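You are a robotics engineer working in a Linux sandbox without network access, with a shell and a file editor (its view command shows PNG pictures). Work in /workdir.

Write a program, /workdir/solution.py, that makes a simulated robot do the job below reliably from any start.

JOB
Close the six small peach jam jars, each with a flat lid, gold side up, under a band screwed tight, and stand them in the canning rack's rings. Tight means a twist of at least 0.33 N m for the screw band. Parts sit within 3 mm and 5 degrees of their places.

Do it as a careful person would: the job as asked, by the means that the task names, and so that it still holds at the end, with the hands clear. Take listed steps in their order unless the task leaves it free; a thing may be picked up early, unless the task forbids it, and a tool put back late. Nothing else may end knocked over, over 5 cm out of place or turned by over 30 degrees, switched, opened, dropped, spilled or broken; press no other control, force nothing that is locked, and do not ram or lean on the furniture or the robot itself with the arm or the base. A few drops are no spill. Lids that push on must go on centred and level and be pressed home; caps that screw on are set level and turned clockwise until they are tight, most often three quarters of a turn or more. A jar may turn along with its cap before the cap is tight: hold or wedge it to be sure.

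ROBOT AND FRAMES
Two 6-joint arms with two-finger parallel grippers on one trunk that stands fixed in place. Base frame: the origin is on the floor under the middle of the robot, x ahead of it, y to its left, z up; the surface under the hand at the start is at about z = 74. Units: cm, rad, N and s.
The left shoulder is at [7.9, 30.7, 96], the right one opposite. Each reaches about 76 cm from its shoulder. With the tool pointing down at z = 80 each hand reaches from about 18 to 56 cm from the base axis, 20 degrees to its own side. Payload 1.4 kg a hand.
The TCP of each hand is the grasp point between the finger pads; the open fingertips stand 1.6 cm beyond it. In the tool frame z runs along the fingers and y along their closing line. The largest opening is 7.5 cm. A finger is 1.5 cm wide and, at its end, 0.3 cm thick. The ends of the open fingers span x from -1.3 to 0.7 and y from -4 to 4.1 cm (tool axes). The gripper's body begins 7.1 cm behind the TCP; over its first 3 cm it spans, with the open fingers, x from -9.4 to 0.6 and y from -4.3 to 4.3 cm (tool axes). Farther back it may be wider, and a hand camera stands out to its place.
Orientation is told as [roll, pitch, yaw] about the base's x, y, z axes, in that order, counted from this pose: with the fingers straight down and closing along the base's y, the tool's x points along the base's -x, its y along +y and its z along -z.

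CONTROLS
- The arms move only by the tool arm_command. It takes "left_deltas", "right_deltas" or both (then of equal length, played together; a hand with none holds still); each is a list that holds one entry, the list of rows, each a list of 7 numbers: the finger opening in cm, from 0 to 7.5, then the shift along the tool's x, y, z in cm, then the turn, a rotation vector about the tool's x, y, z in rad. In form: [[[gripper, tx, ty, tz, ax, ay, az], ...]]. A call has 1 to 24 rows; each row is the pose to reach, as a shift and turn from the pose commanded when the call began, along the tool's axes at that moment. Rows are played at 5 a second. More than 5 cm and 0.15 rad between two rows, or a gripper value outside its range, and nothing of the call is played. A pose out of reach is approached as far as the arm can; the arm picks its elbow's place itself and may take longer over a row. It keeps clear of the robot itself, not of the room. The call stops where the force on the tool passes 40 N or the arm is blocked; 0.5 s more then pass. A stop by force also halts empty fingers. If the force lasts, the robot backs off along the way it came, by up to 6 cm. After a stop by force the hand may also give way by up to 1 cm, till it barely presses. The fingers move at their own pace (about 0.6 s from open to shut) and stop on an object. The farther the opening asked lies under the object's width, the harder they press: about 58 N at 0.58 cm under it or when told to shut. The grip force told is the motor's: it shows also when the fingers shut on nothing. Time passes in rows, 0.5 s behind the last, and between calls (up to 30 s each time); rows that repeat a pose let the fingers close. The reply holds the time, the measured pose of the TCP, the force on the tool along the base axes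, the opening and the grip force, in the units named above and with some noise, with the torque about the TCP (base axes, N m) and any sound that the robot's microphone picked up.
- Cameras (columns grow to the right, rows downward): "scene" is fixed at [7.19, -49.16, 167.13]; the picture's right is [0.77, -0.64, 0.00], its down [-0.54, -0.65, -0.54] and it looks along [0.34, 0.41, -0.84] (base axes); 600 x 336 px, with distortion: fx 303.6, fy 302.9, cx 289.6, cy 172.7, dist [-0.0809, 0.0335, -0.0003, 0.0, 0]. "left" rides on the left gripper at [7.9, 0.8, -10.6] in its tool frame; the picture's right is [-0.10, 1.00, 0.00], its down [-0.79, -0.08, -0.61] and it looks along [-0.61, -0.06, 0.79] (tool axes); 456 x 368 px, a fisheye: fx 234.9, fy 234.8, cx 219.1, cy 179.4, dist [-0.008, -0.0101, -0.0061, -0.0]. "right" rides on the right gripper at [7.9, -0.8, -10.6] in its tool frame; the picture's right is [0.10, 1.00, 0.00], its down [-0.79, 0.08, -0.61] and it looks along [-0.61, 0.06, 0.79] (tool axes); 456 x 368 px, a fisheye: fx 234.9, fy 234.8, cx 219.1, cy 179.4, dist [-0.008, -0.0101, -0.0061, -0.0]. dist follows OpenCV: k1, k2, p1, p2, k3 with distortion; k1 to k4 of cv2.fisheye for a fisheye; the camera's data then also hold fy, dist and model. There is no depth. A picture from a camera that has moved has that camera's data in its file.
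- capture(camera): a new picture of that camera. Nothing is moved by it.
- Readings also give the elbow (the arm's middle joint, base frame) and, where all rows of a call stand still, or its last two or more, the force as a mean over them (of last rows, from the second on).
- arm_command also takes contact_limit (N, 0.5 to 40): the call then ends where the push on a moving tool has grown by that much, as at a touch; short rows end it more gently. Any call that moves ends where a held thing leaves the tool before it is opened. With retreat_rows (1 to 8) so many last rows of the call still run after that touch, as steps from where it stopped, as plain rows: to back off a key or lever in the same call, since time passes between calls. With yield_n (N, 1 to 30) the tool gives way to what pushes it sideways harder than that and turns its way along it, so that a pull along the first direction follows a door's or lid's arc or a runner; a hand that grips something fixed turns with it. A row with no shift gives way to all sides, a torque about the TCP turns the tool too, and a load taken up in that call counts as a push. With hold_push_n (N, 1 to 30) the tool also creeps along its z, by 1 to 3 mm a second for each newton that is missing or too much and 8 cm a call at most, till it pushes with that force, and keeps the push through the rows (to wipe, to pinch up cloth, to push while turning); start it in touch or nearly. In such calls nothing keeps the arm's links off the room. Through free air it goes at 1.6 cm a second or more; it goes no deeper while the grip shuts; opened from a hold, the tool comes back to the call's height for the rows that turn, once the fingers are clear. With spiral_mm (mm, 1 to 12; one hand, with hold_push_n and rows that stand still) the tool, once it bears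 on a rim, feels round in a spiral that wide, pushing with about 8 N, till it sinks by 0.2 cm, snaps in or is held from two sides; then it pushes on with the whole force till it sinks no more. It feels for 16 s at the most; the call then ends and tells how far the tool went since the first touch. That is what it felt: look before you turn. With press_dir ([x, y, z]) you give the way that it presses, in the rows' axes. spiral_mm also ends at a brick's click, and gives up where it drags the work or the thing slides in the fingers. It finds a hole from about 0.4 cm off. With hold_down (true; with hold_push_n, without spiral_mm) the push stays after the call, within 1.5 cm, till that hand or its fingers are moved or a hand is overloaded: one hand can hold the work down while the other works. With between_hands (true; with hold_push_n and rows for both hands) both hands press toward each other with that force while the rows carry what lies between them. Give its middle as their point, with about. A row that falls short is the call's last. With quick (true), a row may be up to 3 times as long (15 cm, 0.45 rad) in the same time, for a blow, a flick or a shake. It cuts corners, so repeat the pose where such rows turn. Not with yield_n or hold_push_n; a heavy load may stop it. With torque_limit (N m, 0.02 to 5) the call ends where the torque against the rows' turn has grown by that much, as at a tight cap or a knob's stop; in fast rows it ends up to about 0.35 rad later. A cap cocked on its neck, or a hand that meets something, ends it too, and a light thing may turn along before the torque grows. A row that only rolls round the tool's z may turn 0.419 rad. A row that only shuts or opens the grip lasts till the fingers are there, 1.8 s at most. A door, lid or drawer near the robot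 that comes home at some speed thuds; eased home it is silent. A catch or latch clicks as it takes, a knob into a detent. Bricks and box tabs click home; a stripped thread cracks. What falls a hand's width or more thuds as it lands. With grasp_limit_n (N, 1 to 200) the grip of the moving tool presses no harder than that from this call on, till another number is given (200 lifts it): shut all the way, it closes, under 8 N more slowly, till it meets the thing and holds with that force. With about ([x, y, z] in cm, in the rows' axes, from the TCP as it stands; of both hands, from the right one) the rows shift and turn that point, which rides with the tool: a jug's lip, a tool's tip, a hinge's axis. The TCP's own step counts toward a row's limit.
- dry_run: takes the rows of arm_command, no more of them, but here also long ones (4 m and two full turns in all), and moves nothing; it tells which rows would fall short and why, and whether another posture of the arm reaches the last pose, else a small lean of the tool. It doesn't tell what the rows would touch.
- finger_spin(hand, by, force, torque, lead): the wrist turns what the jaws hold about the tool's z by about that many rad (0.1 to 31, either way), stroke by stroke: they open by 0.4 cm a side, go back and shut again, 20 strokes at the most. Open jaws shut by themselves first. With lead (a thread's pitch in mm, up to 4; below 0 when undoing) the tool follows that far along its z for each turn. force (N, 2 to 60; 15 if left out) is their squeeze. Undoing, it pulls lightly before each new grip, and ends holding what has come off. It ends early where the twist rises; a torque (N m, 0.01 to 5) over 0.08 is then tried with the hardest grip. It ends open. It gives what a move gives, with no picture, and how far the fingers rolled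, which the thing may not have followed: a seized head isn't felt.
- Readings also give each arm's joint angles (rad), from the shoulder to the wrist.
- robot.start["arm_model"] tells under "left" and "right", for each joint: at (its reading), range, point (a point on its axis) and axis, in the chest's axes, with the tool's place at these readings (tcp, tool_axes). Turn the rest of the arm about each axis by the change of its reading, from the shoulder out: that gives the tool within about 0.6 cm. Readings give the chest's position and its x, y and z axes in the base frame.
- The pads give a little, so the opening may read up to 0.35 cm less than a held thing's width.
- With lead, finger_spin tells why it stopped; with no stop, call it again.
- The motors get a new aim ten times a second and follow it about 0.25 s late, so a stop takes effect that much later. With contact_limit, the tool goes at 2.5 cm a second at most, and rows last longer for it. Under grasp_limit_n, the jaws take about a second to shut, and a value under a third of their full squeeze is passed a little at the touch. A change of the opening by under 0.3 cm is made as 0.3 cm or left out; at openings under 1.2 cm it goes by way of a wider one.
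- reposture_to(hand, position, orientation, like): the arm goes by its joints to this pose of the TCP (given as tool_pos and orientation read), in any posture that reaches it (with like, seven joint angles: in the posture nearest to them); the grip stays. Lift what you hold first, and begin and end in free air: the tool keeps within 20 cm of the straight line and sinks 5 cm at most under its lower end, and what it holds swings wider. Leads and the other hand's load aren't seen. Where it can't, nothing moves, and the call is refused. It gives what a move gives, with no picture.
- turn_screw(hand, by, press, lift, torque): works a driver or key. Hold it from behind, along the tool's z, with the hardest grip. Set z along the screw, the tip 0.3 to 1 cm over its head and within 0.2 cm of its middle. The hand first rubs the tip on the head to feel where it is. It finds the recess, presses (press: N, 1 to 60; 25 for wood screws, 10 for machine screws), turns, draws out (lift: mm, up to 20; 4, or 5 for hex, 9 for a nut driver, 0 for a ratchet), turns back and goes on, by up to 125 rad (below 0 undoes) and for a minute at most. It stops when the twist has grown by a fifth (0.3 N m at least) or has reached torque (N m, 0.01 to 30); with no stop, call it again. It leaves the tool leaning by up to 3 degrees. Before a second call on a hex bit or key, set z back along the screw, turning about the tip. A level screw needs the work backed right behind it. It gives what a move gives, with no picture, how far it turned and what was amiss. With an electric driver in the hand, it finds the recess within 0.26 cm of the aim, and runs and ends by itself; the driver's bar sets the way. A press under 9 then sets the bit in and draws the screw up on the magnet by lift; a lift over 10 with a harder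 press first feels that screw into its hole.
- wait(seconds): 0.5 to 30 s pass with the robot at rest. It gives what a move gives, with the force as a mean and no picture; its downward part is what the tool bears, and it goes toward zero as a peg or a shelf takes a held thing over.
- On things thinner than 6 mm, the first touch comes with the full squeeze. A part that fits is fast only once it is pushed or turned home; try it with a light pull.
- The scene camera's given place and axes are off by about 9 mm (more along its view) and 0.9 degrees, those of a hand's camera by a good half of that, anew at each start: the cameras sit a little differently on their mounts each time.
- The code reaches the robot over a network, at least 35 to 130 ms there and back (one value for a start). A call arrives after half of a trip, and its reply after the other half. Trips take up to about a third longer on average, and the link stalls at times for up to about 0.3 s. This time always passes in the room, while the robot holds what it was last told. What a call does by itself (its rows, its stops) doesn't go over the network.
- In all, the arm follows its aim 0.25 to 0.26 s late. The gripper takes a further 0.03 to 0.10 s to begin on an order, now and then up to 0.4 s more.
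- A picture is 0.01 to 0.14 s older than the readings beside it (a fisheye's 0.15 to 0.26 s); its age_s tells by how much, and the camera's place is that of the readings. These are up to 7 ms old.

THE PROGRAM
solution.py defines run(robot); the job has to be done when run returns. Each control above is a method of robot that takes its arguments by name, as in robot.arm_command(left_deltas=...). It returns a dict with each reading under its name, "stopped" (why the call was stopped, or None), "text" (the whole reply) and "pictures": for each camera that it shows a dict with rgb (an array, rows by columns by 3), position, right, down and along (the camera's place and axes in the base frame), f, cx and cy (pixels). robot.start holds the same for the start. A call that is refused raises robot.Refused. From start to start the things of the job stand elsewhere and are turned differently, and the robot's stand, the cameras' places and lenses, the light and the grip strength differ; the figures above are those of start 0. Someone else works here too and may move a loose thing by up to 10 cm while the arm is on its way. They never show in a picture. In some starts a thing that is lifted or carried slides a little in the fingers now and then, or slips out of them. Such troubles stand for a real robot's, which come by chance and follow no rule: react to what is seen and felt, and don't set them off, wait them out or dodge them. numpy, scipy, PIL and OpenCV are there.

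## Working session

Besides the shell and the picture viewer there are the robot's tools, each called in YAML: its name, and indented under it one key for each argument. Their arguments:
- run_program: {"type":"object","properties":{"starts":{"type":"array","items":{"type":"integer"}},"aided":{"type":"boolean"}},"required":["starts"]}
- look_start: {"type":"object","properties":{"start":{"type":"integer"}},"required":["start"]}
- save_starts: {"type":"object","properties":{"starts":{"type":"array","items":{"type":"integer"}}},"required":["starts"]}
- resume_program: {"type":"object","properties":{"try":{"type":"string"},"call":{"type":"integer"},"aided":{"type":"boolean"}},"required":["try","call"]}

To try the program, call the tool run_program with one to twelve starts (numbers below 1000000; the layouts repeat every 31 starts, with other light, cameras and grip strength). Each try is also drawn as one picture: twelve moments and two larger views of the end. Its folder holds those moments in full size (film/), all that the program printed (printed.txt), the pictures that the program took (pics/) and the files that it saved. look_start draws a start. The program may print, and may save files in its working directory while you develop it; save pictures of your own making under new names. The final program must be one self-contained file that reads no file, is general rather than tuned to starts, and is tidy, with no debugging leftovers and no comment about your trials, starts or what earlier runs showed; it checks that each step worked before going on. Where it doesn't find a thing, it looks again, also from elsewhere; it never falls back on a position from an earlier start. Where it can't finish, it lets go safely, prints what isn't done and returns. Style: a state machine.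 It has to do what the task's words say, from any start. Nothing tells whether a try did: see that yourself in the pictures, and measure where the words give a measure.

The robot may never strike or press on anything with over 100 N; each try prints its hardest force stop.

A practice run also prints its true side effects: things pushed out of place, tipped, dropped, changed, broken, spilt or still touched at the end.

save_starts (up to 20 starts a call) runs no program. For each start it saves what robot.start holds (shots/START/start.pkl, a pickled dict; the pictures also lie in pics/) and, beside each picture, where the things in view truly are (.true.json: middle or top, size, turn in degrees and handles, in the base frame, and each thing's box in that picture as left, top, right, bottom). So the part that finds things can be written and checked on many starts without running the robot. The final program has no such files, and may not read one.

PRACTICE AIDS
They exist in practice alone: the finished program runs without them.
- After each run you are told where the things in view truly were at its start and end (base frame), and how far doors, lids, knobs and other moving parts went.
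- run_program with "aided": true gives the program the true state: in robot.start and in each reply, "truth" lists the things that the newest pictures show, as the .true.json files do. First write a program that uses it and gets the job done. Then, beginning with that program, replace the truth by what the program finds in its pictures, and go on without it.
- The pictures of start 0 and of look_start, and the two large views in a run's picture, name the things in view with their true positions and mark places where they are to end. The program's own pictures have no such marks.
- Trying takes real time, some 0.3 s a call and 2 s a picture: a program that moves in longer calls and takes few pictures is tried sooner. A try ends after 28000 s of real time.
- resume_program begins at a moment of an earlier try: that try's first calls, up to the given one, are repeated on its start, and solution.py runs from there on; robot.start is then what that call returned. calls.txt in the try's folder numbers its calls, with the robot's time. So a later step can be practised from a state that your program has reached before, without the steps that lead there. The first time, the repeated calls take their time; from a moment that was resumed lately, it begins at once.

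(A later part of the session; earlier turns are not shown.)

```bash
cd /workdir; cat src/g_skills.py
```

```text
# ---------------------------------------------------------------- handling the things

TWIST = 0.56            # N m as the wrists read it, which leaves a margin for their friction
VICE_LEAN, VICE_TIP = np.pi / 2, 1.3     # of the level hand that holds a jar by its body
JAWS_MIDDLE = 0.06      # the fingers meet this far along the tool's y
SHORTFALL = 0.15        # a carried jar's foot hangs this much nearer to the arm


def locate(scene, arm, thing, axes=(), distance=20.0):
    """Measure a thing's place from close by, from several sides if need be; returns the picture that told."""
    cameras = []
    for view in scene.viewpoints(arm, thing, distance, axes):
        camera = apply(view, arm.mount[:3, 3])
        if any(np.linalg.norm(camera - other) < 7.0 for other in cameras) or not try_to_go(scene, arm, view):
            continue
        picture = arm.look()
        fit = fit_shape(picture, thing.kind.shape, upright(scene.standing(thing.place)), reach=12.0, height=0.15)
        painted = paint_share(picture, thing.kind, fit.place) or 0.0
        if fit.support > 0.6 and fit.seen > 0.6 and painted > 0.4 and gap(fit.place, thing.place) < 1.5:
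            thing.place = fit.place
            return picture
        cameras.append(camera)
        if len(cameras) == 3:
            break
    raise Setback(f"the {thing.kind.name} is not where it was")


def last_look(picture, thing):
    """Make sure from just above that the thing is still in its place; returns that place as it now appears."""
    fit = fit_shape(picture, thing.kind.shape, upright(thing.place), reach=12.0, height=0.2)
    if fit.support > 0.55 and gap(fit.place, thing.place) < 0.9:
        return fit.place
    place = find_jam(picture, thing.place) if thing.kind in JARS else fit.place if fit.support > 0.4 else None
    if place is None or gap(place, thing.place) > 0.8:
        raise Setback(f"the {thing.kind.name} has moved")
    return place


def check_hold(arm, picture):
    """Measure how a held lid or band sits in the fingers, in which it may have slid or tipped."""
    hold, shape = arm.hold, arm.hold.thing.kind.shape
    expected = picture.tool @ hold.in_tool
    fit = fit_shape(picture, shape, expected, reach=10.0, height=0.12)
    if fit.support < 0.6:
        starts = (raised(turned(expected, rot(tip * picture.tool[:3, 1])), slide)
                  for slide, tip in product((0.0, -0.3, -0.6), (0.0, -0.1, 0.1, -0.2, 0.2)))
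        slid = max((fit_shape(picture, shape, start, 12.0, 0.2, 0.05) for start in starts), key=lambda fit: fit.support)
        fit = slid if slid.support > fit.support + 0.12 else fit
    if fit.support < 0.4:
        raise Setback(f"the {hold.thing.kind.name} does not sit well in the fingers")
    hold.in_tool = inverse(picture.tool) @ fit.pose


def check_width(arm, kind):
    if abs(arm.width - (2 * kind.radius - 0.2)) > 0.4:
        raise Setback(f"the {arm.name} hand does not hold the {kind.name}")


def reach_round(arm, goal, lead, depth):
    """Lower the open hand in front of a thing and draw it back round it; tells whether the way was free."""
    brink = raised(shifted(goal, lead), depth + 0.4)
    arm.move(brink, 0.6)
    arm.settle(brink, [0.4, 0.08, 0.3])
    free = arm.descend(raised(brink, -1.0) if lead.any() else goal, 1.4)
    if free:
        arm.settle(goal, [0.2, 0.15, 0.12], tries=5)
    return not arm.touches or arm.pose[2, 3] < goal[2, 3] + 0.25


def grasp(scene, arm, hold, swing):
    """Come down on a thing and grip it where it stands."""
    thing, kind = hold.thing, hold.thing.kind
    locate(scene, arm, thing, axes=[hold.pose(arm, thing.place, swing)[:3, :3]])
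    lead = scene.lead(arm, hold, swing)
    hover = shifted(hold.pose(arm, thing.place, swing), lead + kind.hover * Z)
    go(scene, arm, hover)
    for _ in range(3):
        arm.settle(hover, [0.3, 0.15, 0.3])
        thing.place = last_look(arm.look(), thing)
        if reach_round(arm, hold.pose(arm, thing.place, swing), lead, kind.height - kind.tip):
            break
        arm.relax()
        arm.rise(hover[2, 3] - arm.pose[2, 3])
    else:
        raise Setback(f"the {arm.name} hand has met something")
    arm.grip(0.0, kind.squeeze)
    check_width(arm, kind)
    hold.in_tool[:3, 3] = apply(inverse(arm.pose), thing.place)
    hold.in_tool[1, 3] = JAWS_MIDDLE
    hold.origin = thing.place, swing
    arm.hold = hold


def lift(scene, arm):
    hold = arm.hold
    arm.move(scene.lifted(arm, hold, *hold.origin), load=hold.thing.kind.weight)
    check_width(arm, hold.thing.kind)
    if not arm.unburdened:
        return
    if hold.thing.kind is not BANDED_JAR:
        raise Setback("the jar has slid down in the fingers")
    jar, (place, swing) = hold.thing, hold.origin
    jar.kind, hold.thing = LIDDED_JAR, Thing(SCREW_BAND, place + THREAD_START * Z)
    hold.in_tool, hold.origin = hold.in_tool @ upright(THREAD_START * Z), (hold.thing.place, swing)
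    scene.things.append(hold.thing)
    arm.load = 0.0
    raise Setback("the band has not taken the jar's thread")


def take(scene, arm, hold, swing):
    """Grip a thing and lift it; a jar at arm's length is lifted only as it is carried off."""
    grasp(scene, arm, hold, swing)
    if arm.can_halt(arm.pose, hold):
        lift(scene, arm)
    if hold.thing.kind not in JARS:
        check_hold(arm, arm.look())


def let_go(arm, height):
    arm.grip(OPEN)
    arm.hold, arm.load = None, 0.0
    arm.rise(height)


def lower(arm, place, swing, within):
    """Stand the held thing this near its place, let that bear the weight only then, and withdraw."""
    hold, kind = arm.hold, arm.hold.thing.kind
    goal = hold.pose(arm, place, swing)
    for attempt in range(4):
        if attempt:
            arm.move(raised(goal, 0.9), load=kind.weight)
        if arm.descend(raised(goal, 0.6), 1.0):
            arm.settle(raised(goal, 0.6), [within, 0.7 * within, 0.25])
            arm.descend(goal, 0.35)
        early = arm.pose[2, 3] - goal[2, 3]
        if early > hold.slid + 1.2:
            hold.slid = early
            arm.rise(1.5)
            raise Setback(f"something is in the way of the {kind.name}, or it has slid in the fingers")
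        arm.play([raised(arm.pose, -0.1)] * 6, load=0.0)
        if gap(arm.held_pose[:3, 3], place) < within or early > 0.7:
            break
    hold.thing.place, hold.thing.off = np.r_[arm.held_pose[:2, 3], place[2]], None
    arm.relax()
    let_go(arm, kind.hover)


def set_down(scene, arm, place, swing):
    hold = arm.hold
    go(scene, arm, scene.lifted(arm, hold, place, swing))
    check_width(arm, hold.thing.kind)
    if scene.ring_at(place) is None:
        return lower(arm, place, swing, 0.5)
    picture = arm.look()
    if is_astray(scene.rack, rack_holes(picture)):
        raise Setback("the rack has moved")
    shift = rack_shift(picture, scene.rack, place)
    place = place + SHORTFALL * np.cross(arm.pose[:3, 1], Z) + (0.0 if shift is None else shift)
    arm.settle(raised(hold.pose(arm, place, swing), scene.lift(place) - 0.6), [0.12, 0.12, 0.3])
    lower(arm, place, swing, 0.1)


def nudge(scene, arm, hold, swing, shift):
    """Move a thing a little way where it stands."""
    grasp(scene, arm, hold, swing)
    place = hold.thing.place + shift
    arm.move(raised(hold.pose(arm, place, swing), 0.6), speed=0.3, load=hold.thing.kind.weight)
    lower(arm, place, swing, 0.1)


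def measure_in_ring(scene, arm, jar):
    """How far a jar stands off its ring's middle, measured against the holes round it."""
    picture = locate(scene, arm, jar, distance=25.0)
    ring = scene.ring_at(jar.place)
    if ring is None:
        raise Setback("the jar does not stand in a ring")
    place = fit_shape(picture, jar.kind.shape, upright(scene.standing(jar.place)), height=0.01).place
    shift = rack_shift(picture, scene.rack, ring)
    return (place - ring - (0.0 if shift is None else shift)) * [1, 1, 0]


def hover_over(scene, arm, jar, offset, swing):
    """Bring the held lid or band exactly over a jar, with its foot at this offset from the jar's."""
    hold = arm.hold
    check_hold(arm, locate(scene, arm, jar, axes=[hold.pose(arm, jar.place, swing)[:3, :3]]))
    goal = hold.pose(arm, jar.place + offset, swing)
    go(scene, arm, raised(goal, 1.0))
    arm.settle(goal, [0.08, 0.05, 0.15], tries=6)


def press_down(arm):
    """Press with the held thing where it is; returns the height that its foot comes to."""
    arm.play([arm.pose] * 3, push=np.array([0.5, 1.0, 1.0]) * PRESS)
    return arm.held_pose[2, 3]


def lay_lid(scene, arm, jar, swing):
    """Lay the held lid on the jar, without the fingertips bearing on its rim."""
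    hold = arm.hold
    hover_over(scene, arm, jar, (LID_SEAT + 1.0) * Z, swing)
    seen = find_jam(arm.look(), jar.place)
    if seen is not None and gap(seen, jar.place) > 0.7:
        raise Setback("the jar has moved")
    goal = hold.pose(arm, jar.place + (LID_SEAT + 0.3) * Z, swing)
    arm.descend(goal, 0.4)
    arm.settle(goal, [0.1, 0.1, 0.12], tries=3)
    hold.thing.place = jar.place + LID_SEAT * Z
    jar.kind = LIDDED_JAR
    let_go(arm, 3.0)


def centre_lid(scene, arm, lid, jar):
    """A lid settles in the middle of the rim; one that has stayed on its edge is moved there.

    The fingers take it across the way it is off, where it stands out over the jar's neck on both sides."""
    for _ in range(4):
        locate(scene, arm, lid)
        shift, hold = (jar.place - lid.place) * [1, 1, 0], Hold(lid, 0.0)
        along = np.arctan2(shift[1], shift[0]) - arm.chain.heading_to(lid.place)
        swings = scene.swings(arm, hold, lid.place)
        if np.linalg.norm(shift) < 0.25 or not swings:
            break
        nudge(scene, arm, hold, min(swings, key=lambda swing: abs(np.sin(swing - along)) + 0.05 * abs(swing)), shift)
    jar.place[:2] = lid.place[:2]


def seat_band(scene, arm, jar, swing):
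    """Set the held band level over the lid, down on the jar's thread; if it stays on the lid, the wrist feels where."""
    hold, aside = arm.hold, np.zeros(3)
    for _ in range(4):
        hover_over(scene, arm, jar, aside + (LIDDED_JAR.height + 0.4) * Z, swing)
        arm.descend(hold.pose(arm, jar.place + aside + THREAD_START * Z, swing), 0.4)
        high = press_down(arm) - jar.place[2] - THREAD_START
        if -0.6 < high < 0.35:
            return
        if high > 0:
            toward = np.cross(Z, arm.reading("wrist_torque"))
            aside += 0.14 * toward / max(np.linalg.norm(toward), 0.2)
        arm.relax()
        arm.rise(2.5)
    raise Setback("the band does not go over the lid")


def along_thread(arm, start, swings):
    """The poses that turn the held band through these swings, about its own axis and down its thread."""
    return raised(arm.hold.pose(arm, start, swings), (swings - swings[0]) * THREAD_PITCH / (2 * np.pi))


def turn_band(arm, stroke):
    """Turn the held band on to the thread of the standing jar, which is pressed on the table meanwhile."""
    swings = np.linspace(stroke[0], stroke[-1], int((stroke[0] - stroke[-1]) / 0.12) + 2)
    poses = along_thread(arm, arm.held_pose[:3, 3], swings)
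    arm.play([*poses[1:], poses[-1]], push=PRESS, twist=0.05)
    arm.relax()


def vice_poses(arm, jar, place, swing):
    """The poses by which a level hand comes to a jar in the air: its entry, its halt and its grip."""
    grip = Hold(jar, VICE_LEAN, VICE_TIP).pose(arm, place, swing)
    back = -grip[..., :3, 2]
    entry = shifted(Hold(jar, VICE_LEAN - 0.25, VICE_TIP).pose(arm, place, swing), 15.0 * back + 2.0 * Z)
    return np.stack([entry, shifted(grip, 5.5 * back), grip], axis=-3)


def plan_meeting(scene, turner, holder, jar):
    """Where one hand can hold the jar by its band in the air and the other by its body."""
    places = np.array(list(product(range(22, 49, 2), range(-46, -6, 2), TABLE + np.array([12, 14, 16.5]))))
    swings = np.array([0.0, 0.15, -0.15, 0.3, -0.3])
    costs = (gap(places, jar.place) / 4 + np.abs(holder.chain.distance_to(places) - 62) + 2 * places[:, 2]
             + np.abs(turner.chain.distance_to(places) - 28) + 3 * np.maximum(scene.front - places[:, 0], 0))
    for place in places[np.argsort(costs)]:
        good = scene.allows(holder, vice_poses(holder, jar, place, swings), jar, margin=1.0)
        stroke = scene.stroke(turner, turner.hold, place, jar) if good.any() else []
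        if len(stroke) >= 16:
            return place, swings[good][0], stroke
    raise Setback("the hands find no place to meet")


def grip_jar_body(holder, jar, place, swing):
    """Close the level hand, from its halt, round the jar that the other hand holds out."""
    holder.settle(vice_poses(holder, jar, place, swing)[1], [0.25, 0.12, 0.3])
    place = find_jam(holder.look(), place)
    if place is None:
        raise Setback("the jar does not hang from its band")
    _, halt, grip = vice_poses(holder, jar, place, swing)
    holder.settle(halt, [0.25, 0.08, 0.3])
    for share in (0.35, 0.7, 1.0):
        holder.move(between(halt, grip, share), 0.8)
        if holder.touches:
            raise Setback(f"the {holder.name} hand has met something")
    holder.settle(grip, [0.2, 0.15, 0.2])
    holder.grip(0.0)
    check_width(holder, OPEN_JAR)


def twist_band(turner, holder, stroke):
    """Turn the band on the held jar till it is tight or the stroke ends; tells whether it is tight."""
    poses = along_thread(turner, turner.held_pose[:3, 3], np.arange(stroke[0], stroke[-1] - 0.05, -0.03))
    if not turner.play(poses[2:-6:2], torque_limit=0.25):
        return False
    tight = False
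    for pose in poses[np.argmin(np.linalg.norm(poses[:, :3, :3] - turner.pose[:3, :3], axis=(1, 2))) + 1:]:
        turner.play([pose] * 3, push=0.0)
        tight = (turner.reading("wrist_torque")[2] - holder.reading("wrist_torque")[2]) / 2 > TWIST
        if tight:
            break
    turner.relax()
    return tight


def tighten(scene, turner, holder):
    """Screw the band tight in the air: one hand turns it while the other holds the jar."""
    jar = turner.hold.thing
    place, swing, stroke = plan_meeting(scene, turner, holder, jar)
    entry, halt, _ = vice_poses(holder, jar, place, swing)
    start = turner.hold.pose(turner, place, stroke[0])
    for _ in range(4):
        go(scene, turner, start)
        turner.settle(start, 0.15)
        if is_home(holder):
            with scene.keeping_out(place, 11.0, TABLE + 60):
                go(scene, holder, entry)
        holder.move(halt, speed=2.0)
        try:
            grip_jar_body(holder, jar, place, swing)
            if twist_band(turner, holder, stroke):
                jar.kind = CLOSED_JAR
        finally:
            holder.grip(OPEN)
            holder.move(halt)
            holder.move(entry, speed=2.0)
        if jar.kind is CLOSED_JAR:
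            break
    with scene.keeping_out(place, 11.0, TABLE + 60):
        go_home(scene, holder)
    if jar.kind is not CLOSED_JAR:
        raise Setback("the band does not get tight")


def rising_poses(jar, turn, lean, drag):
    """The tool's poses that take a fallen jar by its top and swing it up over the edge of its foot."""
    axis, height = jar.fallen[:3, 2], jar.kind.height - 0.8
    heading, angles = np.arctan2(axis[1], axis[0]), np.linspace(np.arcsin(axis[2]), np.pi / 2, 24)
    arc = (height + 3.3j) * np.exp(1j * angles) + drag * np.minimum(np.linspace(0, 2, 24), 1)
    way = np.outer((arc - arc[0]).real, about("z", heading)[:, 0]) + np.outer((arc - arc[0]).imag, Z)
    R = tool_axes(heading + turn, lean)
    return frame(R, apply(jar.fallen, height * Z) + way - R @ HOLD)


def stand_up(scene, arm, jar, grip):
    """Stand a fallen jar on its foot. The grip is light, so that the jar can pivot between the pads."""
    def look_from(view):
        go(scene, arm, view)
        arm.settle(view, [0.3, 0.15, 0.3])
        merit, pose = fit_fallen(arm.look(), jar, jar.fallen)
        if merit < 0.4:
            raise Setback("the fallen jar is not where it was")
        lay_down(jar, pose)
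        return rising_poses(jar, *grip)

    poses = look_from(next(scene.viewpoints(arm, jar, 22.0, rising_poses(jar, *grip)[:1, :3, :3]), None))
    poses = look_from(raised(poses[0], 6.5))
    if not reach_round(arm, poses[0], np.zeros(3), 4.6):
        raise Setback(f"the {arm.name} hand has met something")
    arm.grip(0.0, 8)
    for part, load in zip(np.split(poses, 6), np.linspace(jar.kind.weight / 2, 0.0, 6)):
        if arm.width < 5.5:
            raise Setback(f"the {arm.name} hand does not hold the fallen jar")
        arm.play([*part, part[-1]], load=load)
    jar.fallen, jar.place = None, np.r_[apply(arm.pose, HOLD)[:2], TABLE]
    let_go(arm, 4.0)


def put_back(scene, arm, skip=0):
    """Set the held thing down where it was taken, or else on a free spot near there."""
    hold, (origin, _) = arm.hold, arm.hold.origin
    if hold.thing.kind not in JARS:
        hold.in_tool = Hold(hold.thing, hold.lean).in_tool      # the table levels it if it has tipped
    places, spare = scene.spots(hold.thing)
    own = [] if hold.slid or (hold.thing.kind is SCREW_BAND and origin[2] > BOARD) else [origin]
    ways = np.abs(gap(places, arm.held_pose[:3, 3]) - 9.0) if hold.slid else gap(places, origin)
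    for place in [*own, *best_apart(places, ways - 2 * np.minimum(spare, 4.0), 40)][skip:]:
        for swing in scene.swings(arm, hold, place)[:3]:
            goal = scene.lifted(arm, hold, place, swing)
            if arm.can_halt(goal, hold) and scene.route(arm, arm.pose, goal, hold) is not None:
                return set_down(scene, arm, place, swing)
    raise Setback(f"there is no place for the {hold.thing.kind.name}")
```

```bash
cd /workdir; cat src/h_choose.py src/i_job.py
```

```text
# ---------------------------------------------------------------- choosing the next move

class Planner:
    """Finds moves for the two arms. The right hand turns the bands, pointing straight down."""

    def __init__(self, scene, left, right):
        self.scene, self.left, self.right = scene, left, right

    def nearer_first(self, place):
        return sorted((self.left, self.right), key=lambda arm: arm.chain.distance_to(place))

    def by_ease(self, kind):
        chain = self.right.chain
        return sorted(self.scene.of(kind), key=lambda thing: (thing.troubles, chain.distance_to(thing.place)))

    def work_stroke(self, jar, margin=0.0):
        """The swings through which a band can be turned on the jar where it stands; none if they are too few."""
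        if self.scene.ring_at(jar.place) is not None or self.right.chain.distance_to(jar.place) > 44:
            return []
        hold = Hold(Thing(SCREW_BAND, jar.place), 0.0)
        stroke = self.scene.stroke(self.right, hold, jar.place + THREAD_END * Z, jar, 3.5, push=PRESS, margin=margin)
        return stroke if len(stroke) >= (6 if jar.kind is BANDED_JAR else 14) else []

    def band_onto(self, jar, bands=None):
        """A move of a band on to the jar with the grip that can go on to turn it, or None."""
        stroke = self.work_stroke(jar)
        for band in bands or self.by_ease(SCREW_BAND):
            hold = Hold(band, 0.0)
            for pick in self.scene.swings(self.right, hold, band.place, bend=0.55)[band.troubles:band.troubles + 3]:
                move = Move(self.right, hold, pick, jar.place + THREAD_START * Z, stroke[0])
                if self.scene.has_route(move):
                    return move
        return None

    def band_anyhow(self, jar):
        return self.band_onto(jar) or self.first_move(self.by_ease(SCREW_BAND), jar.place + THREAD_START * Z)

    def lid_onto(self, jar):
        return self.first_move(self.by_ease(FLAT_LID), jar.place + LID_SEAT * Z)

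    def first_move(self, things, place):
        for thing in things:
            for move in self.scene.moves(self.nearer_first(place), thing, [place]):
                return move
        return None

    def is_at_hand(self, thing):
        """Whether the right hand can take the thing in some way."""
        return any(self.scene.swings(self.right, Hold(thing, lean), thing.place) for lean in LEANS)

    def is_shut_in(self, thing):
        """Whether a full rack would leave no hand the room to take the thing."""
        scene, grips = self.scene, product((self.right, self.left), [Hold(thing, lean) for lean in LEANS])
        with scene.with_only([Thing(CLOSED_JAR, ring) for ring in scene.rings]):
            return not any(scene.swings(arm, hold, thing.place, margin=0.3) for arm, hold in grips)

    def free_shut_in(self, others):
        """A move that brings out one of these things if it would be shut in, or None."""
        return self.bring_out(filter(self.is_shut_in, others), lambda thing: not self.is_shut_in(thing))

    def best_spots(self, thing, cost, count):
        """The cheapest free spots for a thing; the cost may depend on their distances from the two shoulders."""
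        places, spare = self.scene.spots(thing)
        costs = cost(places, self.left.chain.distance_to(places), self.right.chain.distance_to(places))
        costs = np.where(gap(places, thing.place) > 2.5, costs - np.minimum(spare, 7.0), np.inf)
        return best_apart(places, costs, count)

    def relay(self, thing, spots, usable, wise):
        """A move of the thing to the first of these spots at which it is usable and wise to have it, or None."""
        def holds_at(place, test):
            with self.scene.supposing(thing, place):
                return test()

        places = (place for place in spots if holds_at(place, usable))
        moves = self.scene.moves(self.nearer_first(thing.place), thing, places)
        return next((move for move in moves if holds_at(move.place, wise)), None)

    def work_spots(self, jar):
        def cost(places, left, right):
            ease = 0.15 * np.abs(right - 30) + 0.3 * np.maximum(left - 52, 0)
            return np.where((right > 17) & (right < 43), ease, np.inf)

        return self.best_spots(jar, cost, 30)

    def bring_jar(self, jar, foresight):
        """A move of the jar to where it can be closed; with foresight, only to where nothing then blocks the rest."""
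        def wise():
            lid = jar.kind is not OPEN_JAR or self.lid_onto(jar)
            band = jar.kind is BANDED_JAR or self.band_anyhow(jar)
            with self.scene.supposing(jar, jar.place, CLOSED_JAR):
                return lid and band and self.to_ring(jar)

        if not foresight:
            return self.relay(jar, self.work_spots(jar), lambda: self.work_stroke(jar), lambda: True)
        return self.relay(jar, self.work_spots(jar), lambda: self.work_stroke(jar, margin=0.6), wise)

    def bring_out(self, things, usable):
        """A move of an awkwardly placed thing into the open, to where it is usable, or None."""
        def cost(places, left, right):
            cramped = np.maximum(self.scene.ledge + 12 - places[:, 0], 0)
            return np.where(np.minimum(left, right) < 55, 0.2 * np.maximum(left, right) + cramped, np.inf)

        moves = (self.relay(thing, self.best_spots(thing, cost, 200), lambda: True, lambda: usable(thing))
                 for thing in things)
        return next(filter(None, moves), None)

    def make_room(self, jar):
        """A move that helps to clear the best spot for closing the jar, or None."""
        scene = self.scene
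        loose = [thing for thing in scene.things
                 if thing is not jar and thing.place[2] < BOARD and scene.ring_at(thing.place) is None]
        with scene.with_only([thing for thing in scene.things if thing not in loose]):
            spots = [spot for spot in self.work_spots(jar) if self.work_stroke(Thing(jar.kind, spot))]
        near = [thing for thing in loose if spots and gap(thing.place, spots[0]) < 13.0]
        near.sort(key=lambda thing: gap(thing.place, spots[0]))
        return self.bring_out(near, lambda thing: gap(thing.place, spots[0]) > 14.0)

    def to_foot(self, jar):
        """An arm and a grip that can stand a fallen jar up, if need be dragging its foot into the open, or None."""
        scene, options = self.scene, []
        for drag, lean, turn in product((0.0, 2.5, 5.0, 7.5), LEANS, (0.0, np.pi)):
            poses = rising_poses(jar, turn, lean, drag)
            place = apply(poses[-1], HOLD)
            spare = min(scene.room(place - np.outer([0, 9], Z), jar, floor=False).min() - 3.6, place[0] - scene.front)
            way = np.vstack([raised(poses[0], [6.5, 3.0]), poses[::3], raised(poses[-1], [0.0, 4.0])])
            for arm in self.nearer_first(jar.place):
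                if scene.allows(arm, way[None], jar)[0]:
                    stretch = np.maximum(EASY_BEND - arm.chain.bend(way), 0).max()
                    cost = abs(lean) + 0.1 * drag + 0.1 * turn + 2.5 * stretch + 2 * max(0.5 - spare, 0)
                    options.append((cost, arm, (turn, lean, drag)))
        return min(options, key=lambda option: option[0])[1:] if options else None

    def to_ring(self, jar):
        """A move of the jar into its ring or else a free one: the far ones first, since the hand comes in low."""
        scene = self.scene
        own = scene.ring_at(jar.place)
        others = [thing for thing in scene.things if thing is not jar]
        free = [ring for ring in scene.rings if all(gap(ring, other.place) > 6.0 for other in others)]
        for ring in [own] if own is not None else sorted(free, key=lambda ring: -ring[0] - 0.4 * gap(ring, jar.place)):
            for move in scene.moves(self.nearer_first(ring), jar, [ring]):
                return move
        return None


# ---------------------------------------------------------------- the job

PATIENCE = 25           # setbacks before the job is given up
MOST_STEPS = 160


class Job:
    """The state machine: each state is a method that does one step and returns the next state."""

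    def __init__(self, robot):
        link = Link(robot)
        self.arms = self.left, self.right = [Arm(link, name) for name in ("left", "right")]
        self.scene = Scene()
        self.planner = Planner(self.scene, *self.arms)
        self.calibrated = False
        self.jar = self.move = None     # what the present step is about
        self.involved = []
        self.surveyed = False           # nothing has been touched since the last survey
        self.steps = self.setbacks = 0
        self.recoveries = 0             # tries at the present recovery

    def run(self):
        state = self.calibrate
        while state is not None:
            try:
                state = state()
            except (Setback, ValueError) as setback:        # a fit may also fail on a poor picture
                print(f"{state.__name__}: {setback}")
                self.setbacks += 1
                for thing in self.involved:
                    thing.troubles += 1
                self.involved = []
                state = self.recover if self.calibrated else self.calibrate
                if self.setbacks >= PATIENCE + 3:
                    state = self.give_up

    def calibrate(self):
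        scene = self.scene
        with scene.keeping_out(*TABLE_SPACE):
            for arm in self.arms:
                go_home(scene, arm)
            scene.rack = calibrate_arms(scene, self.arms)
            scene.ledge = measure_ledge(scene, self.arms)
        self.calibrated = True
        return self.survey

    def survey(self):
        """Look over the table; if something is missing, look again from other sides."""
        scene, known, pictures, sightings = self.scene, self.scene.things + self.scene.lost, [], []
        for arm in self.arms:
            go_home(scene, arm)
        for sweep in range(3):
            with scene.keeping_out(*TABLE_SPACE):
                fresh = [picture for arm in self.arms for picture in overview(scene, arm, sweep)]
            pictures += fresh
            sightings += [sighting for picture in fresh for sighting in sight_things(picture)]
            self.check_rack(pictures)
            scene.update(known, find_things(pictures, sightings))
            for jar in list(scene.lost) if sweep else ():
                pose = find_fallen(pictures, jar, scene.of(*JARS))
                if pose is not None:
                    lay_down(jar, pose)
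                    scene.lost.remove(jar)
                    scene.things = [thing for thing in scene.things if gap(thing.place, jar.place) > 5.0] + [jar]
            if scene.complete:
                break
        self.surveyed = True
        return self.decide

    def check_rack(self, pictures):
        views = [holes for holes in map(rack_holes, pictures) if len(holes)]
        if views and np.mean([is_astray(self.scene.rack, holes) for holes in views]) > 0.6:
            rack = find_rack(views)
            if rack is not None:
                self.scene.rack = rack

    def decide(self):
        """Choose the next step: the jar that is furthest on comes first."""
        jars = [jar for jar in self.scene.of(*JARS) if not (jar.kind is CLOSED_JAR and jar.centred)]
        jars.sort(key=lambda jar: (jar.troubles // 4, jar.fallen is None, -JARS.index(jar.kind),
                                   self.right.chain.distance_to(jar.place)))
        if not jars:
            return self.finish if self.surveyed else self.survey
        self.steps += 1
        for foresight, self.jar in product((True, False), jars if self.steps < MOST_STEPS else []):
            for state, self.move in self.steps_for(self.jar, foresight):
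                if self.move:
                    self.surveyed = False
                    return state
        return self.give_up if self.surveyed else self.survey

    def steps_for(self, jar, foresight):
        """The states that would bring a jar on, the best first, each with its move if one is found."""
        planner = self.planner
        if jar.fallen is not None:
            yield self.raise_jar, planner.to_foot(jar)
        elif jar.kind is CLOSED_JAR and self.scene.ring_at(jar.place) is not None:
            yield self.check_in_ring if jar.off is None else self.centre_in_ring, planner.to_ring(jar)
        elif jar.kind is CLOSED_JAR:
            yield self.shift, planner.free_shut_in(self.scene.of(*JARS[:3], FLAT_LID, SCREW_BAND))
            yield self.stand_in_rack, planner.to_ring(jar)
            yield self.shift, planner.bring_out([jar], planner.to_ring)
        elif not planner.work_stroke(jar):
            yield self.shift, planner.bring_jar(jar, foresight)
            if not foresight:
                yield self.shift, planner.make_room(jar)
                yield self.shift, planner.bring_out([jar], lambda _: planner.bring_jar(jar, False))
        elif jar.kind is OPEN_JAR:
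            yield self.put_lid, planner.lid_onto(jar)
            yield self.shift, planner.bring_jar(jar, True)
        elif jar.kind is LIDDED_JAR:
            yield self.put_band, planner.band_onto(jar)
            bands = planner.by_ease(SCREW_BAND)
            yield self.shift, planner.bring_out(bands, lambda band: planner.band_onto(jar, [band]))
            if not any(map(planner.is_at_hand, bands)):
                yield self.shift, planner.bring_out(bands, planner.is_at_hand)
            yield self.put_band, planner.band_anyhow(jar)
            yield self.shift, planner.bring_out(bands, lambda _: planner.band_anyhow(jar))
        else:
            yield self.regrip_band, Move(self.right, Hold(jar, 0.0), planner.work_stroke(jar)[0], jar.place, 0.0)

    def begin(self, arm, *things):
        self.involved = list(things)
        for other in self.arms:
            if other is not arm:
                go_home(self.scene, other)

    def shift(self):
        """Move a thing to a better place on the table."""
        move = self.move
        self.begin(move.arm, move.hold.thing)
        take(self.scene, move.arm, move.hold, move.pick)
        set_down(self.scene, move.arm, move.place, move.drop)
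        return self.decide

    def put_lid(self):
        move = self.move
        self.begin(move.arm, move.hold.thing, self.jar)
        take(self.scene, move.arm, move.hold, move.pick)
        lay_lid(self.scene, move.arm, self.jar, move.drop)
        centre_lid(self.scene, move.arm, move.hold.thing, self.jar)
        self.scene.things.remove(move.hold.thing)
        return self.decide

    def put_band(self):
        move, jar = self.move, self.jar
        arm, hold = move.arm, move.hold
        self.begin(arm, hold.thing, jar)
        take(self.scene, arm, hold, move.pick)
        seat_band(self.scene, arm, jar, move.drop)
        self.scene.things.remove(hold.thing)
        jar.kind = BANDED_JAR
        if arm is self.right and hold.lean == 0.0 and move.drop in self.planner.work_stroke(jar)[:4]:
            hold.thing, hold.origin = jar, (jar.place, move.drop)
            hold.in_tool = hold.in_tool @ upright(-THREAD_START * Z)
            return self.start_thread
        arm.relax()
        let_go(arm, 3.0)
        return self.decide

    def regrip_band(self):
        move = self.move
        self.begin(move.arm, self.jar)
        grasp(self.scene, move.arm, move.hold, move.pick)
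        press_down(move.arm)
        return self.start_thread

    def start_thread(self):
        """Turn the band as far as one stroke goes, and lift the jar by it."""
        arm, hold = self.right, self.right.hold
        stroke = self.planner.work_stroke(self.jar) or [hold.origin[1]]
        turn_band(arm, [hold.origin[1], stroke[-1]])
        hold.in_tool = hold.in_tool @ upright((self.jar.place[2] - arm.held_pose[2, 3]) * Z)
        hold.origin = arm.held_pose[:3, 3], stroke[-1]
        lift(self.scene, arm)
        return self.screw_tight

    def screw_tight(self):
        tighten(self.scene, self.right, self.left)
        put_back(self.scene, self.right)
        return self.decide

    def stand_in_rack(self):
        move = self.move
        self.begin(move.arm, self.jar)
        take(self.scene, move.arm, move.hold, move.pick)
        set_down(self.scene, move.arm, move.place, move.drop)
        return self.check_in_ring

    def centre_in_ring(self):
        move = self.move
        self.begin(move.arm, self.jar)
        self.jar.nudges += 1
        nudge(self.scene, move.arm, move.hold, move.pick, -self.jar.off)
        return self.check_in_ring

    def check_in_ring(self):
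        self.begin(self.move.arm, self.jar)
        self.jar.off = measure_in_ring(self.scene, self.move.arm, self.jar)
        return self.decide

    def raise_jar(self):
        arm, grip = self.move
        self.begin(arm, self.jar)
        stand_up(self.scene, arm, self.jar, grip)
        return self.decide

    def recover(self):
        self.recoveries += 1
        self.clear_hands()
        self.recoveries = 0
        return self.survey if self.setbacks < PATIENCE else self.give_up

    def clear_hands(self):
        """Put back what is held and take the hands away."""
        scene = self.scene
        for arm in self.arms:
            arm.relax()
            holds = arm.hold is not None and arm.width > 5.5 and not arm.unburdened
            if holds and arm.held_pose[2, 3] > arm.hold.origin[0][2] + 0.8:
                if scene.room(apply(arm.pose, arm.hold.points), arm.hold.thing).min() < 1.0:
                    arm.rise(2.0)
                put_back(scene, arm, skip=self.recoveries - 1)
            elif not is_home(arm):
                if arm.hold is not None:
                    arm.hold.thing.place = np.r_[arm.held_pose[:2, 3], arm.hold.thing.place[2]]
                let_go(arm, 0.0)
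                while scene.room(apply(arm.pose, HAND)).min() < 1.5 and arm.pose[2, 3] < CLEAR - 3:
                    arm.rise(2.0)
            go_home(scene, arm)

    def finish(self):
        if len(self.scene.of(*JARS)) < COUNT:
            return self.give_up
        print("All six jars are closed tight and stand in the rack.")
        return None

    def give_up(self):
        for self.recoveries in (1, 2, 3):
            with suppress(Setback):
                self.clear_hands()
                break
        jars = self.scene.of(*JARS)
        print(f"Not done: {COUNT - sum(jar.kind is CLOSED_JAR for jar in jars)} of the jars are not closed tight, "
              f"{COUNT - sum(jar.centred for jar in jars)} do not stand in the rack.")
        return None


def run(robot):
    Job(robot).run()
```

```bash
cd /workdir; sed -n 1,175p src/b_vision.py
```

```text
# ---------------------------------------------------------------- the things' shapes

TABLE = 74.0
RACK_FLOOR, PLATE = TABLE + 0.55, TABLE + 0.72      # where the jars stand, and where the rack's holes appear
HOLE_PITCH, HOLE_COUNT = 2.0, np.array([14, 9])


class Shape:
    """A round thing as circles (radius, height over its foot): those of its outline and of its bore."""

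    def __init__(self, outline, bore=(), on_jar=False):
        self.outline = [circle(*c) for c in outline]
        self.bore = [circle(*c) for c in bore]
        self.on_jar = on_jar            # the outline's lower side merges with the jam, whose flanks count instead
        radius, bottom = outline[0]
        top = max(z for r, z in outline if r == radius)
        self.wall = (FLANK_RADIUS, FLANK_LEVELS) if on_jar else (radius, np.arange(bottom + 0.15, top, 0.15))


JAR_HEIGHT, JAM_LEVEL, BAND_HEIGHT = 9.8, 9.1, 1.55
LID_SEAT = 9.65         # heights over a jar's foot: of its lid's foot,
THREAD_START = 9.3      # of a band's foot where its thread begins to take,
THREAD_END = 8.6        # and where it is home
THREAD_PITCH = 0.62
FLANK_RADIUS, FLANK_LEVELS = 2.92, np.arange(2.5, 7.3, 0.4)
JAR = Shape([(2.87, JAM_LEVEL)], on_jar=True)     # the glass hardly shows; the jam's top does
LID_ON_JAR = Shape([(3.35, 9.97), (3.34, 10.14)], on_jar=True)
LID = Shape([(3.35, 0.35), (3.34, 0.52)])
BAND_OUTLINE = np.array([(3.62, 0.1), (3.62, 1.3), (3.48, BAND_HEIGHT)])
BAND = Shape(BAND_OUTLINE, [(2.85, BAND_HEIGHT), (3.55, 0.0)])
BAND_ON_JAR, LOOSE_ON_JAR = (Shape(BAND_OUTLINE + [0, level]) for level in (8.67, 9.15))
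OPEN_ON_SIDE = Shape([(FLANK_RADIUS, 0.6), (FLANK_RADIUS, 8.0), (2.7, JAM_LEVEL)])
CLOSED_ON_SIDE = Shape([(FLANK_RADIUS, 0.6), (FLANK_RADIUS, 7.6), *(BAND_OUTLINE + [0, 8.67])])


# ---------------------------------------------------------------- pictures

class Picture:
    """A hand camera's picture, with the camera's true pose in the base frame."""

    def __init__(self, shot, hidden=None):
        self.rgb = shot["rgb"]
        self.focal = np.array([shot["f"], shot["fy"]])
        self.centre = np.array([shot["cx"], shot["cy"]])
        self.dist = np.array(shot["dist"])
        U, _, V = np.linalg.svd(np.array([shot["right"], shot["down"], shot["along"]], float).T)
        self.pose = self.read_pose = frame(U @ V, shot["position"])
        rows, columns = np.indices(self.rgb.shape[:2])
        self.clear = np.hypot(columns - self.centre[0], rows - self.centre[1]) < 232
        if hidden is not None:
            self.clear &= ~hidden
        self.balance()

    def balance(self):
        """Colours relative to the table's, with their brightness, strength and redness."""
        image = cv2.GaussianBlur(self.rgb.astype(np.float32), (0, 0), 0.5) + 4
        pixels = image[self.clear][::7]
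        pixels = pixels[pixels.sum(1) > np.percentile(pixels.sum(1), 45)]
        tint = pixels[:, 2] / pixels[:, 0]
        white = np.median(pixels[tint >= np.percentile(tint, 45)], axis=0)
        self.balanced = (image / white).astype(np.float32)
        red, green, blue = np.moveaxis(self.balanced, 2, 0)
        self.bright = (red + green + blue) / 3
        self.colour = (red - blue) / (red + blue + 0.05)
        self.redness = (red - green) / (np.maximum(red - blue, 0) + 0.08)

    def bend(self, angle):
        return np.polyval([*self.dist[::-1], 1.0], angle * angle)

    def image_of(self, local):
        radius = np.hypot(local[..., 0], local[..., 1]) + 1e-9
        angle = np.minimum(np.arctan2(radius, local[..., 2]), 1.4)
        return local[..., :2] * (angle * self.bend(angle) / radius)[..., None] * self.focal + self.centre

    def project(self, points):
        return self.image_of(apply(inverse(self.pose), points))

    def on_plane(self, pixels, z):
        """Where the pixels' rays meet the level z; NaN for rays that look too flat."""
        flat = (np.asarray(pixels, float) - self.centre) / self.focal
        radius = np.linalg.norm(flat, axis=-1, keepdims=True) + 1e-9
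        angle = radius
        for _ in range(8):
            angle = radius / self.bend(angle)
        rays = np.concatenate([flat / radius * np.sin(angle), np.cos(angle)], axis=-1) @ self.pose[:3, :3].T
        drop = np.where(rays[..., 2:] < -0.25, rays[..., 2:], np.nan)
        return self.pose[:3, 3] + rays * (z - self.pose[2, 3]) / drop

    def sample(self, image, pixels, border=0.0):
        grid = np.asarray(pixels, np.float32)
        grid = grid.reshape(len(grid), -1, 2)
        values = cv2.remap(image.astype(np.float32), grid, None, cv2.INTER_LINEAR, borderValue=border)
        return values.reshape(np.shape(pixels)[:-1] + image.shape[2:])

    def sees(self, pixels):
        return self.sample(self.clear, pixels) > 0.99


def contour(picture, shape, pose):
    """The points of a thing that make its contour, with the directions that lead off it in the picture."""
    points, normals = [], []
    for circles, side in ((shape.outline, 1), (shape.bore, -1)):
        if not circles:
            continue
        drawn = [picture.project(apply(pose, c)) for c in circles]
        hull = cv2.convexHull(np.vstack(drawn).astype(np.float32))
        for own, pixels in zip(circles, drawn):
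            along = np.roll(pixels, -1, axis=0) - np.roll(pixels, 1, axis=0)
            normal = along[:, ::-1] * [1, -1] / (np.linalg.norm(along, axis=1)[:, None] + 1e-9)
            normal *= side * np.sign(np.sum(normal * (pixels - pixels.mean(0))))
            if side > 0:
                keep = [cv2.pointPolygonTest(hull, tuple(p), True) < 0.05 for p in pixels.tolist()]
            else:
                others = [d.astype(np.float32) for d in drawn if d is not pixels]
                keep = [all(cv2.pointPolygonTest(d, tuple(p), False) > 0 for d in others) for p in pixels.tolist()]
            if shape.on_jar:
                up = picture.project(apply(pose, own + [0, 0, 0.1])) - pixels
                keep = keep & (np.sum(normal * up, axis=1) > -0.1 * np.linalg.norm(up, axis=1))
            points.append(own[keep])
            normals.append(normal[keep])
    (x, y, z), (radius, levels) = apply(inverse(pose), picture.pose[:3, 3]), shape.wall
    if len(levels) and np.hypot(x, y) > max(z - JAR_HEIGHT if shape.on_jar else 0.5 * (z - levels[-1]), 2 * radius):
        for side in (-1, 1):
            angle = np.arctan2(y, x) + side * np.arccos(radius / np.hypot(x, y))
            out = np.array([np.cos(angle), np.sin(angle), 0.0])
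            flank = radius * out + np.outer(levels, [0, 0, 1])
            normal = picture.project(apply(pose, flank + 0.1 * out)) - picture.project(apply(pose, flank))
            points.append(flank)
            normals.append(normal / np.linalg.norm(normal, axis=1)[:, None])
    return np.vstack(points), np.vstack(normals)


def find_edges(picture, pixels, normals, reach):
    """Along each normal, in half pixels: how much each place looks like the thing's edge, its exact offset,
    and whether the contour is in view there.

    The edge is the last step before an even background, which a highlight on the rim does not mislead."""
    steps = np.arange(-reach - 4, reach + 5.51, 0.5)
    lines = pixels[:, None] + steps[:, None] * normals[:, None]
    seen = picture.sees(lines)
    colour, rgb = picture.sample(picture.colour, lines), picture.sample(picture.balanced, lines)
    change = np.linalg.norm(rgb[:, 3:-1] - rgb[:, 1:-3] + 0.5 * (rgb[:, 4:] - rgb[:, :-4]), axis=-1)
    here = np.arange(8, len(steps) - 11)
    before, step, after = (change[:, here - 2 + k] for k in (-1, 0, 1))
    beyond = np.max([change[:, here - 2 + k] for k in (4, 5, 6, 7)], axis=0)
    inside, outside = np.maximum(colour[:, here - 3], colour[:, here - 8]), colour[:, here + 4]
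    marks = ramp(step / (beyond + 0.06), 0.55, 1.3) * (0.3 + 0.7 * ramp(inside - outside, 0.0, 0.15)) * (inside > 0.08)
    marks *= (step > 0.07) & (step >= before) & (step >= after) & seen[:, here - 4] & seen[:, here + 4]
    fine = np.clip(0.5 * (after - before) / np.maximum(2 * step - before - after, 1e-6), -1, 1)
    return marks, steps[here] + 0.5 * fine, seen[:, here[len(here) // 2]]


def best_shift(marks, J, reach, height):
    """The shift that lays the most of the contour on edges; J tells how it moves each point along its normal."""
    sizes, axes = np.linalg.eigh(2 * J[:, :2].T @ J[:, :2] / len(J))
    grid = np.mgrid[-reach:reach + 0.1:0.5, -reach:reach + 0.1:0.5].reshape(2, -1).T
    flat = np.c_[grid / np.sqrt(sizes) @ axes.T, np.zeros(len(grid))]
    nearer = np.r_[-np.linalg.lstsq(J[:, :2], J[:, 2], rcond=None)[0], 1.0]
    marks = cv2.GaussianBlur(np.pad(marks, ((0, 0), (4, 4))), (9, 1), 1.3)
    options = []
    for rise in np.linspace(-2, 2, 9) if height > 0.1 else [0.0]:
        shifts = flat + rise * height * nearer
        index = np.clip(np.round(2 * (shifts @ J.T + reach)).astype(int) + 4, 0, marks.shape[1] - 1)
        nearness = 1 - 0.1 * np.sum(grid ** 2, axis=1) / reach ** 2 - 0.02 * rise ** 2
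        scores = marks[np.arange(len(J)), index].sum(axis=1) * nearness
        options.append((scores.max(), *shifts[np.argmax(scores)]))
    return max(options)[1:]


class Fit:
    """A thing's pose from its contour, with the shares of the contour that are in view and that agree."""

    def __init__(self, pose, seen, support):
        self.pose, self.seen, self.support = pose, seen, support
        self.place = pose[:3, 3]
```

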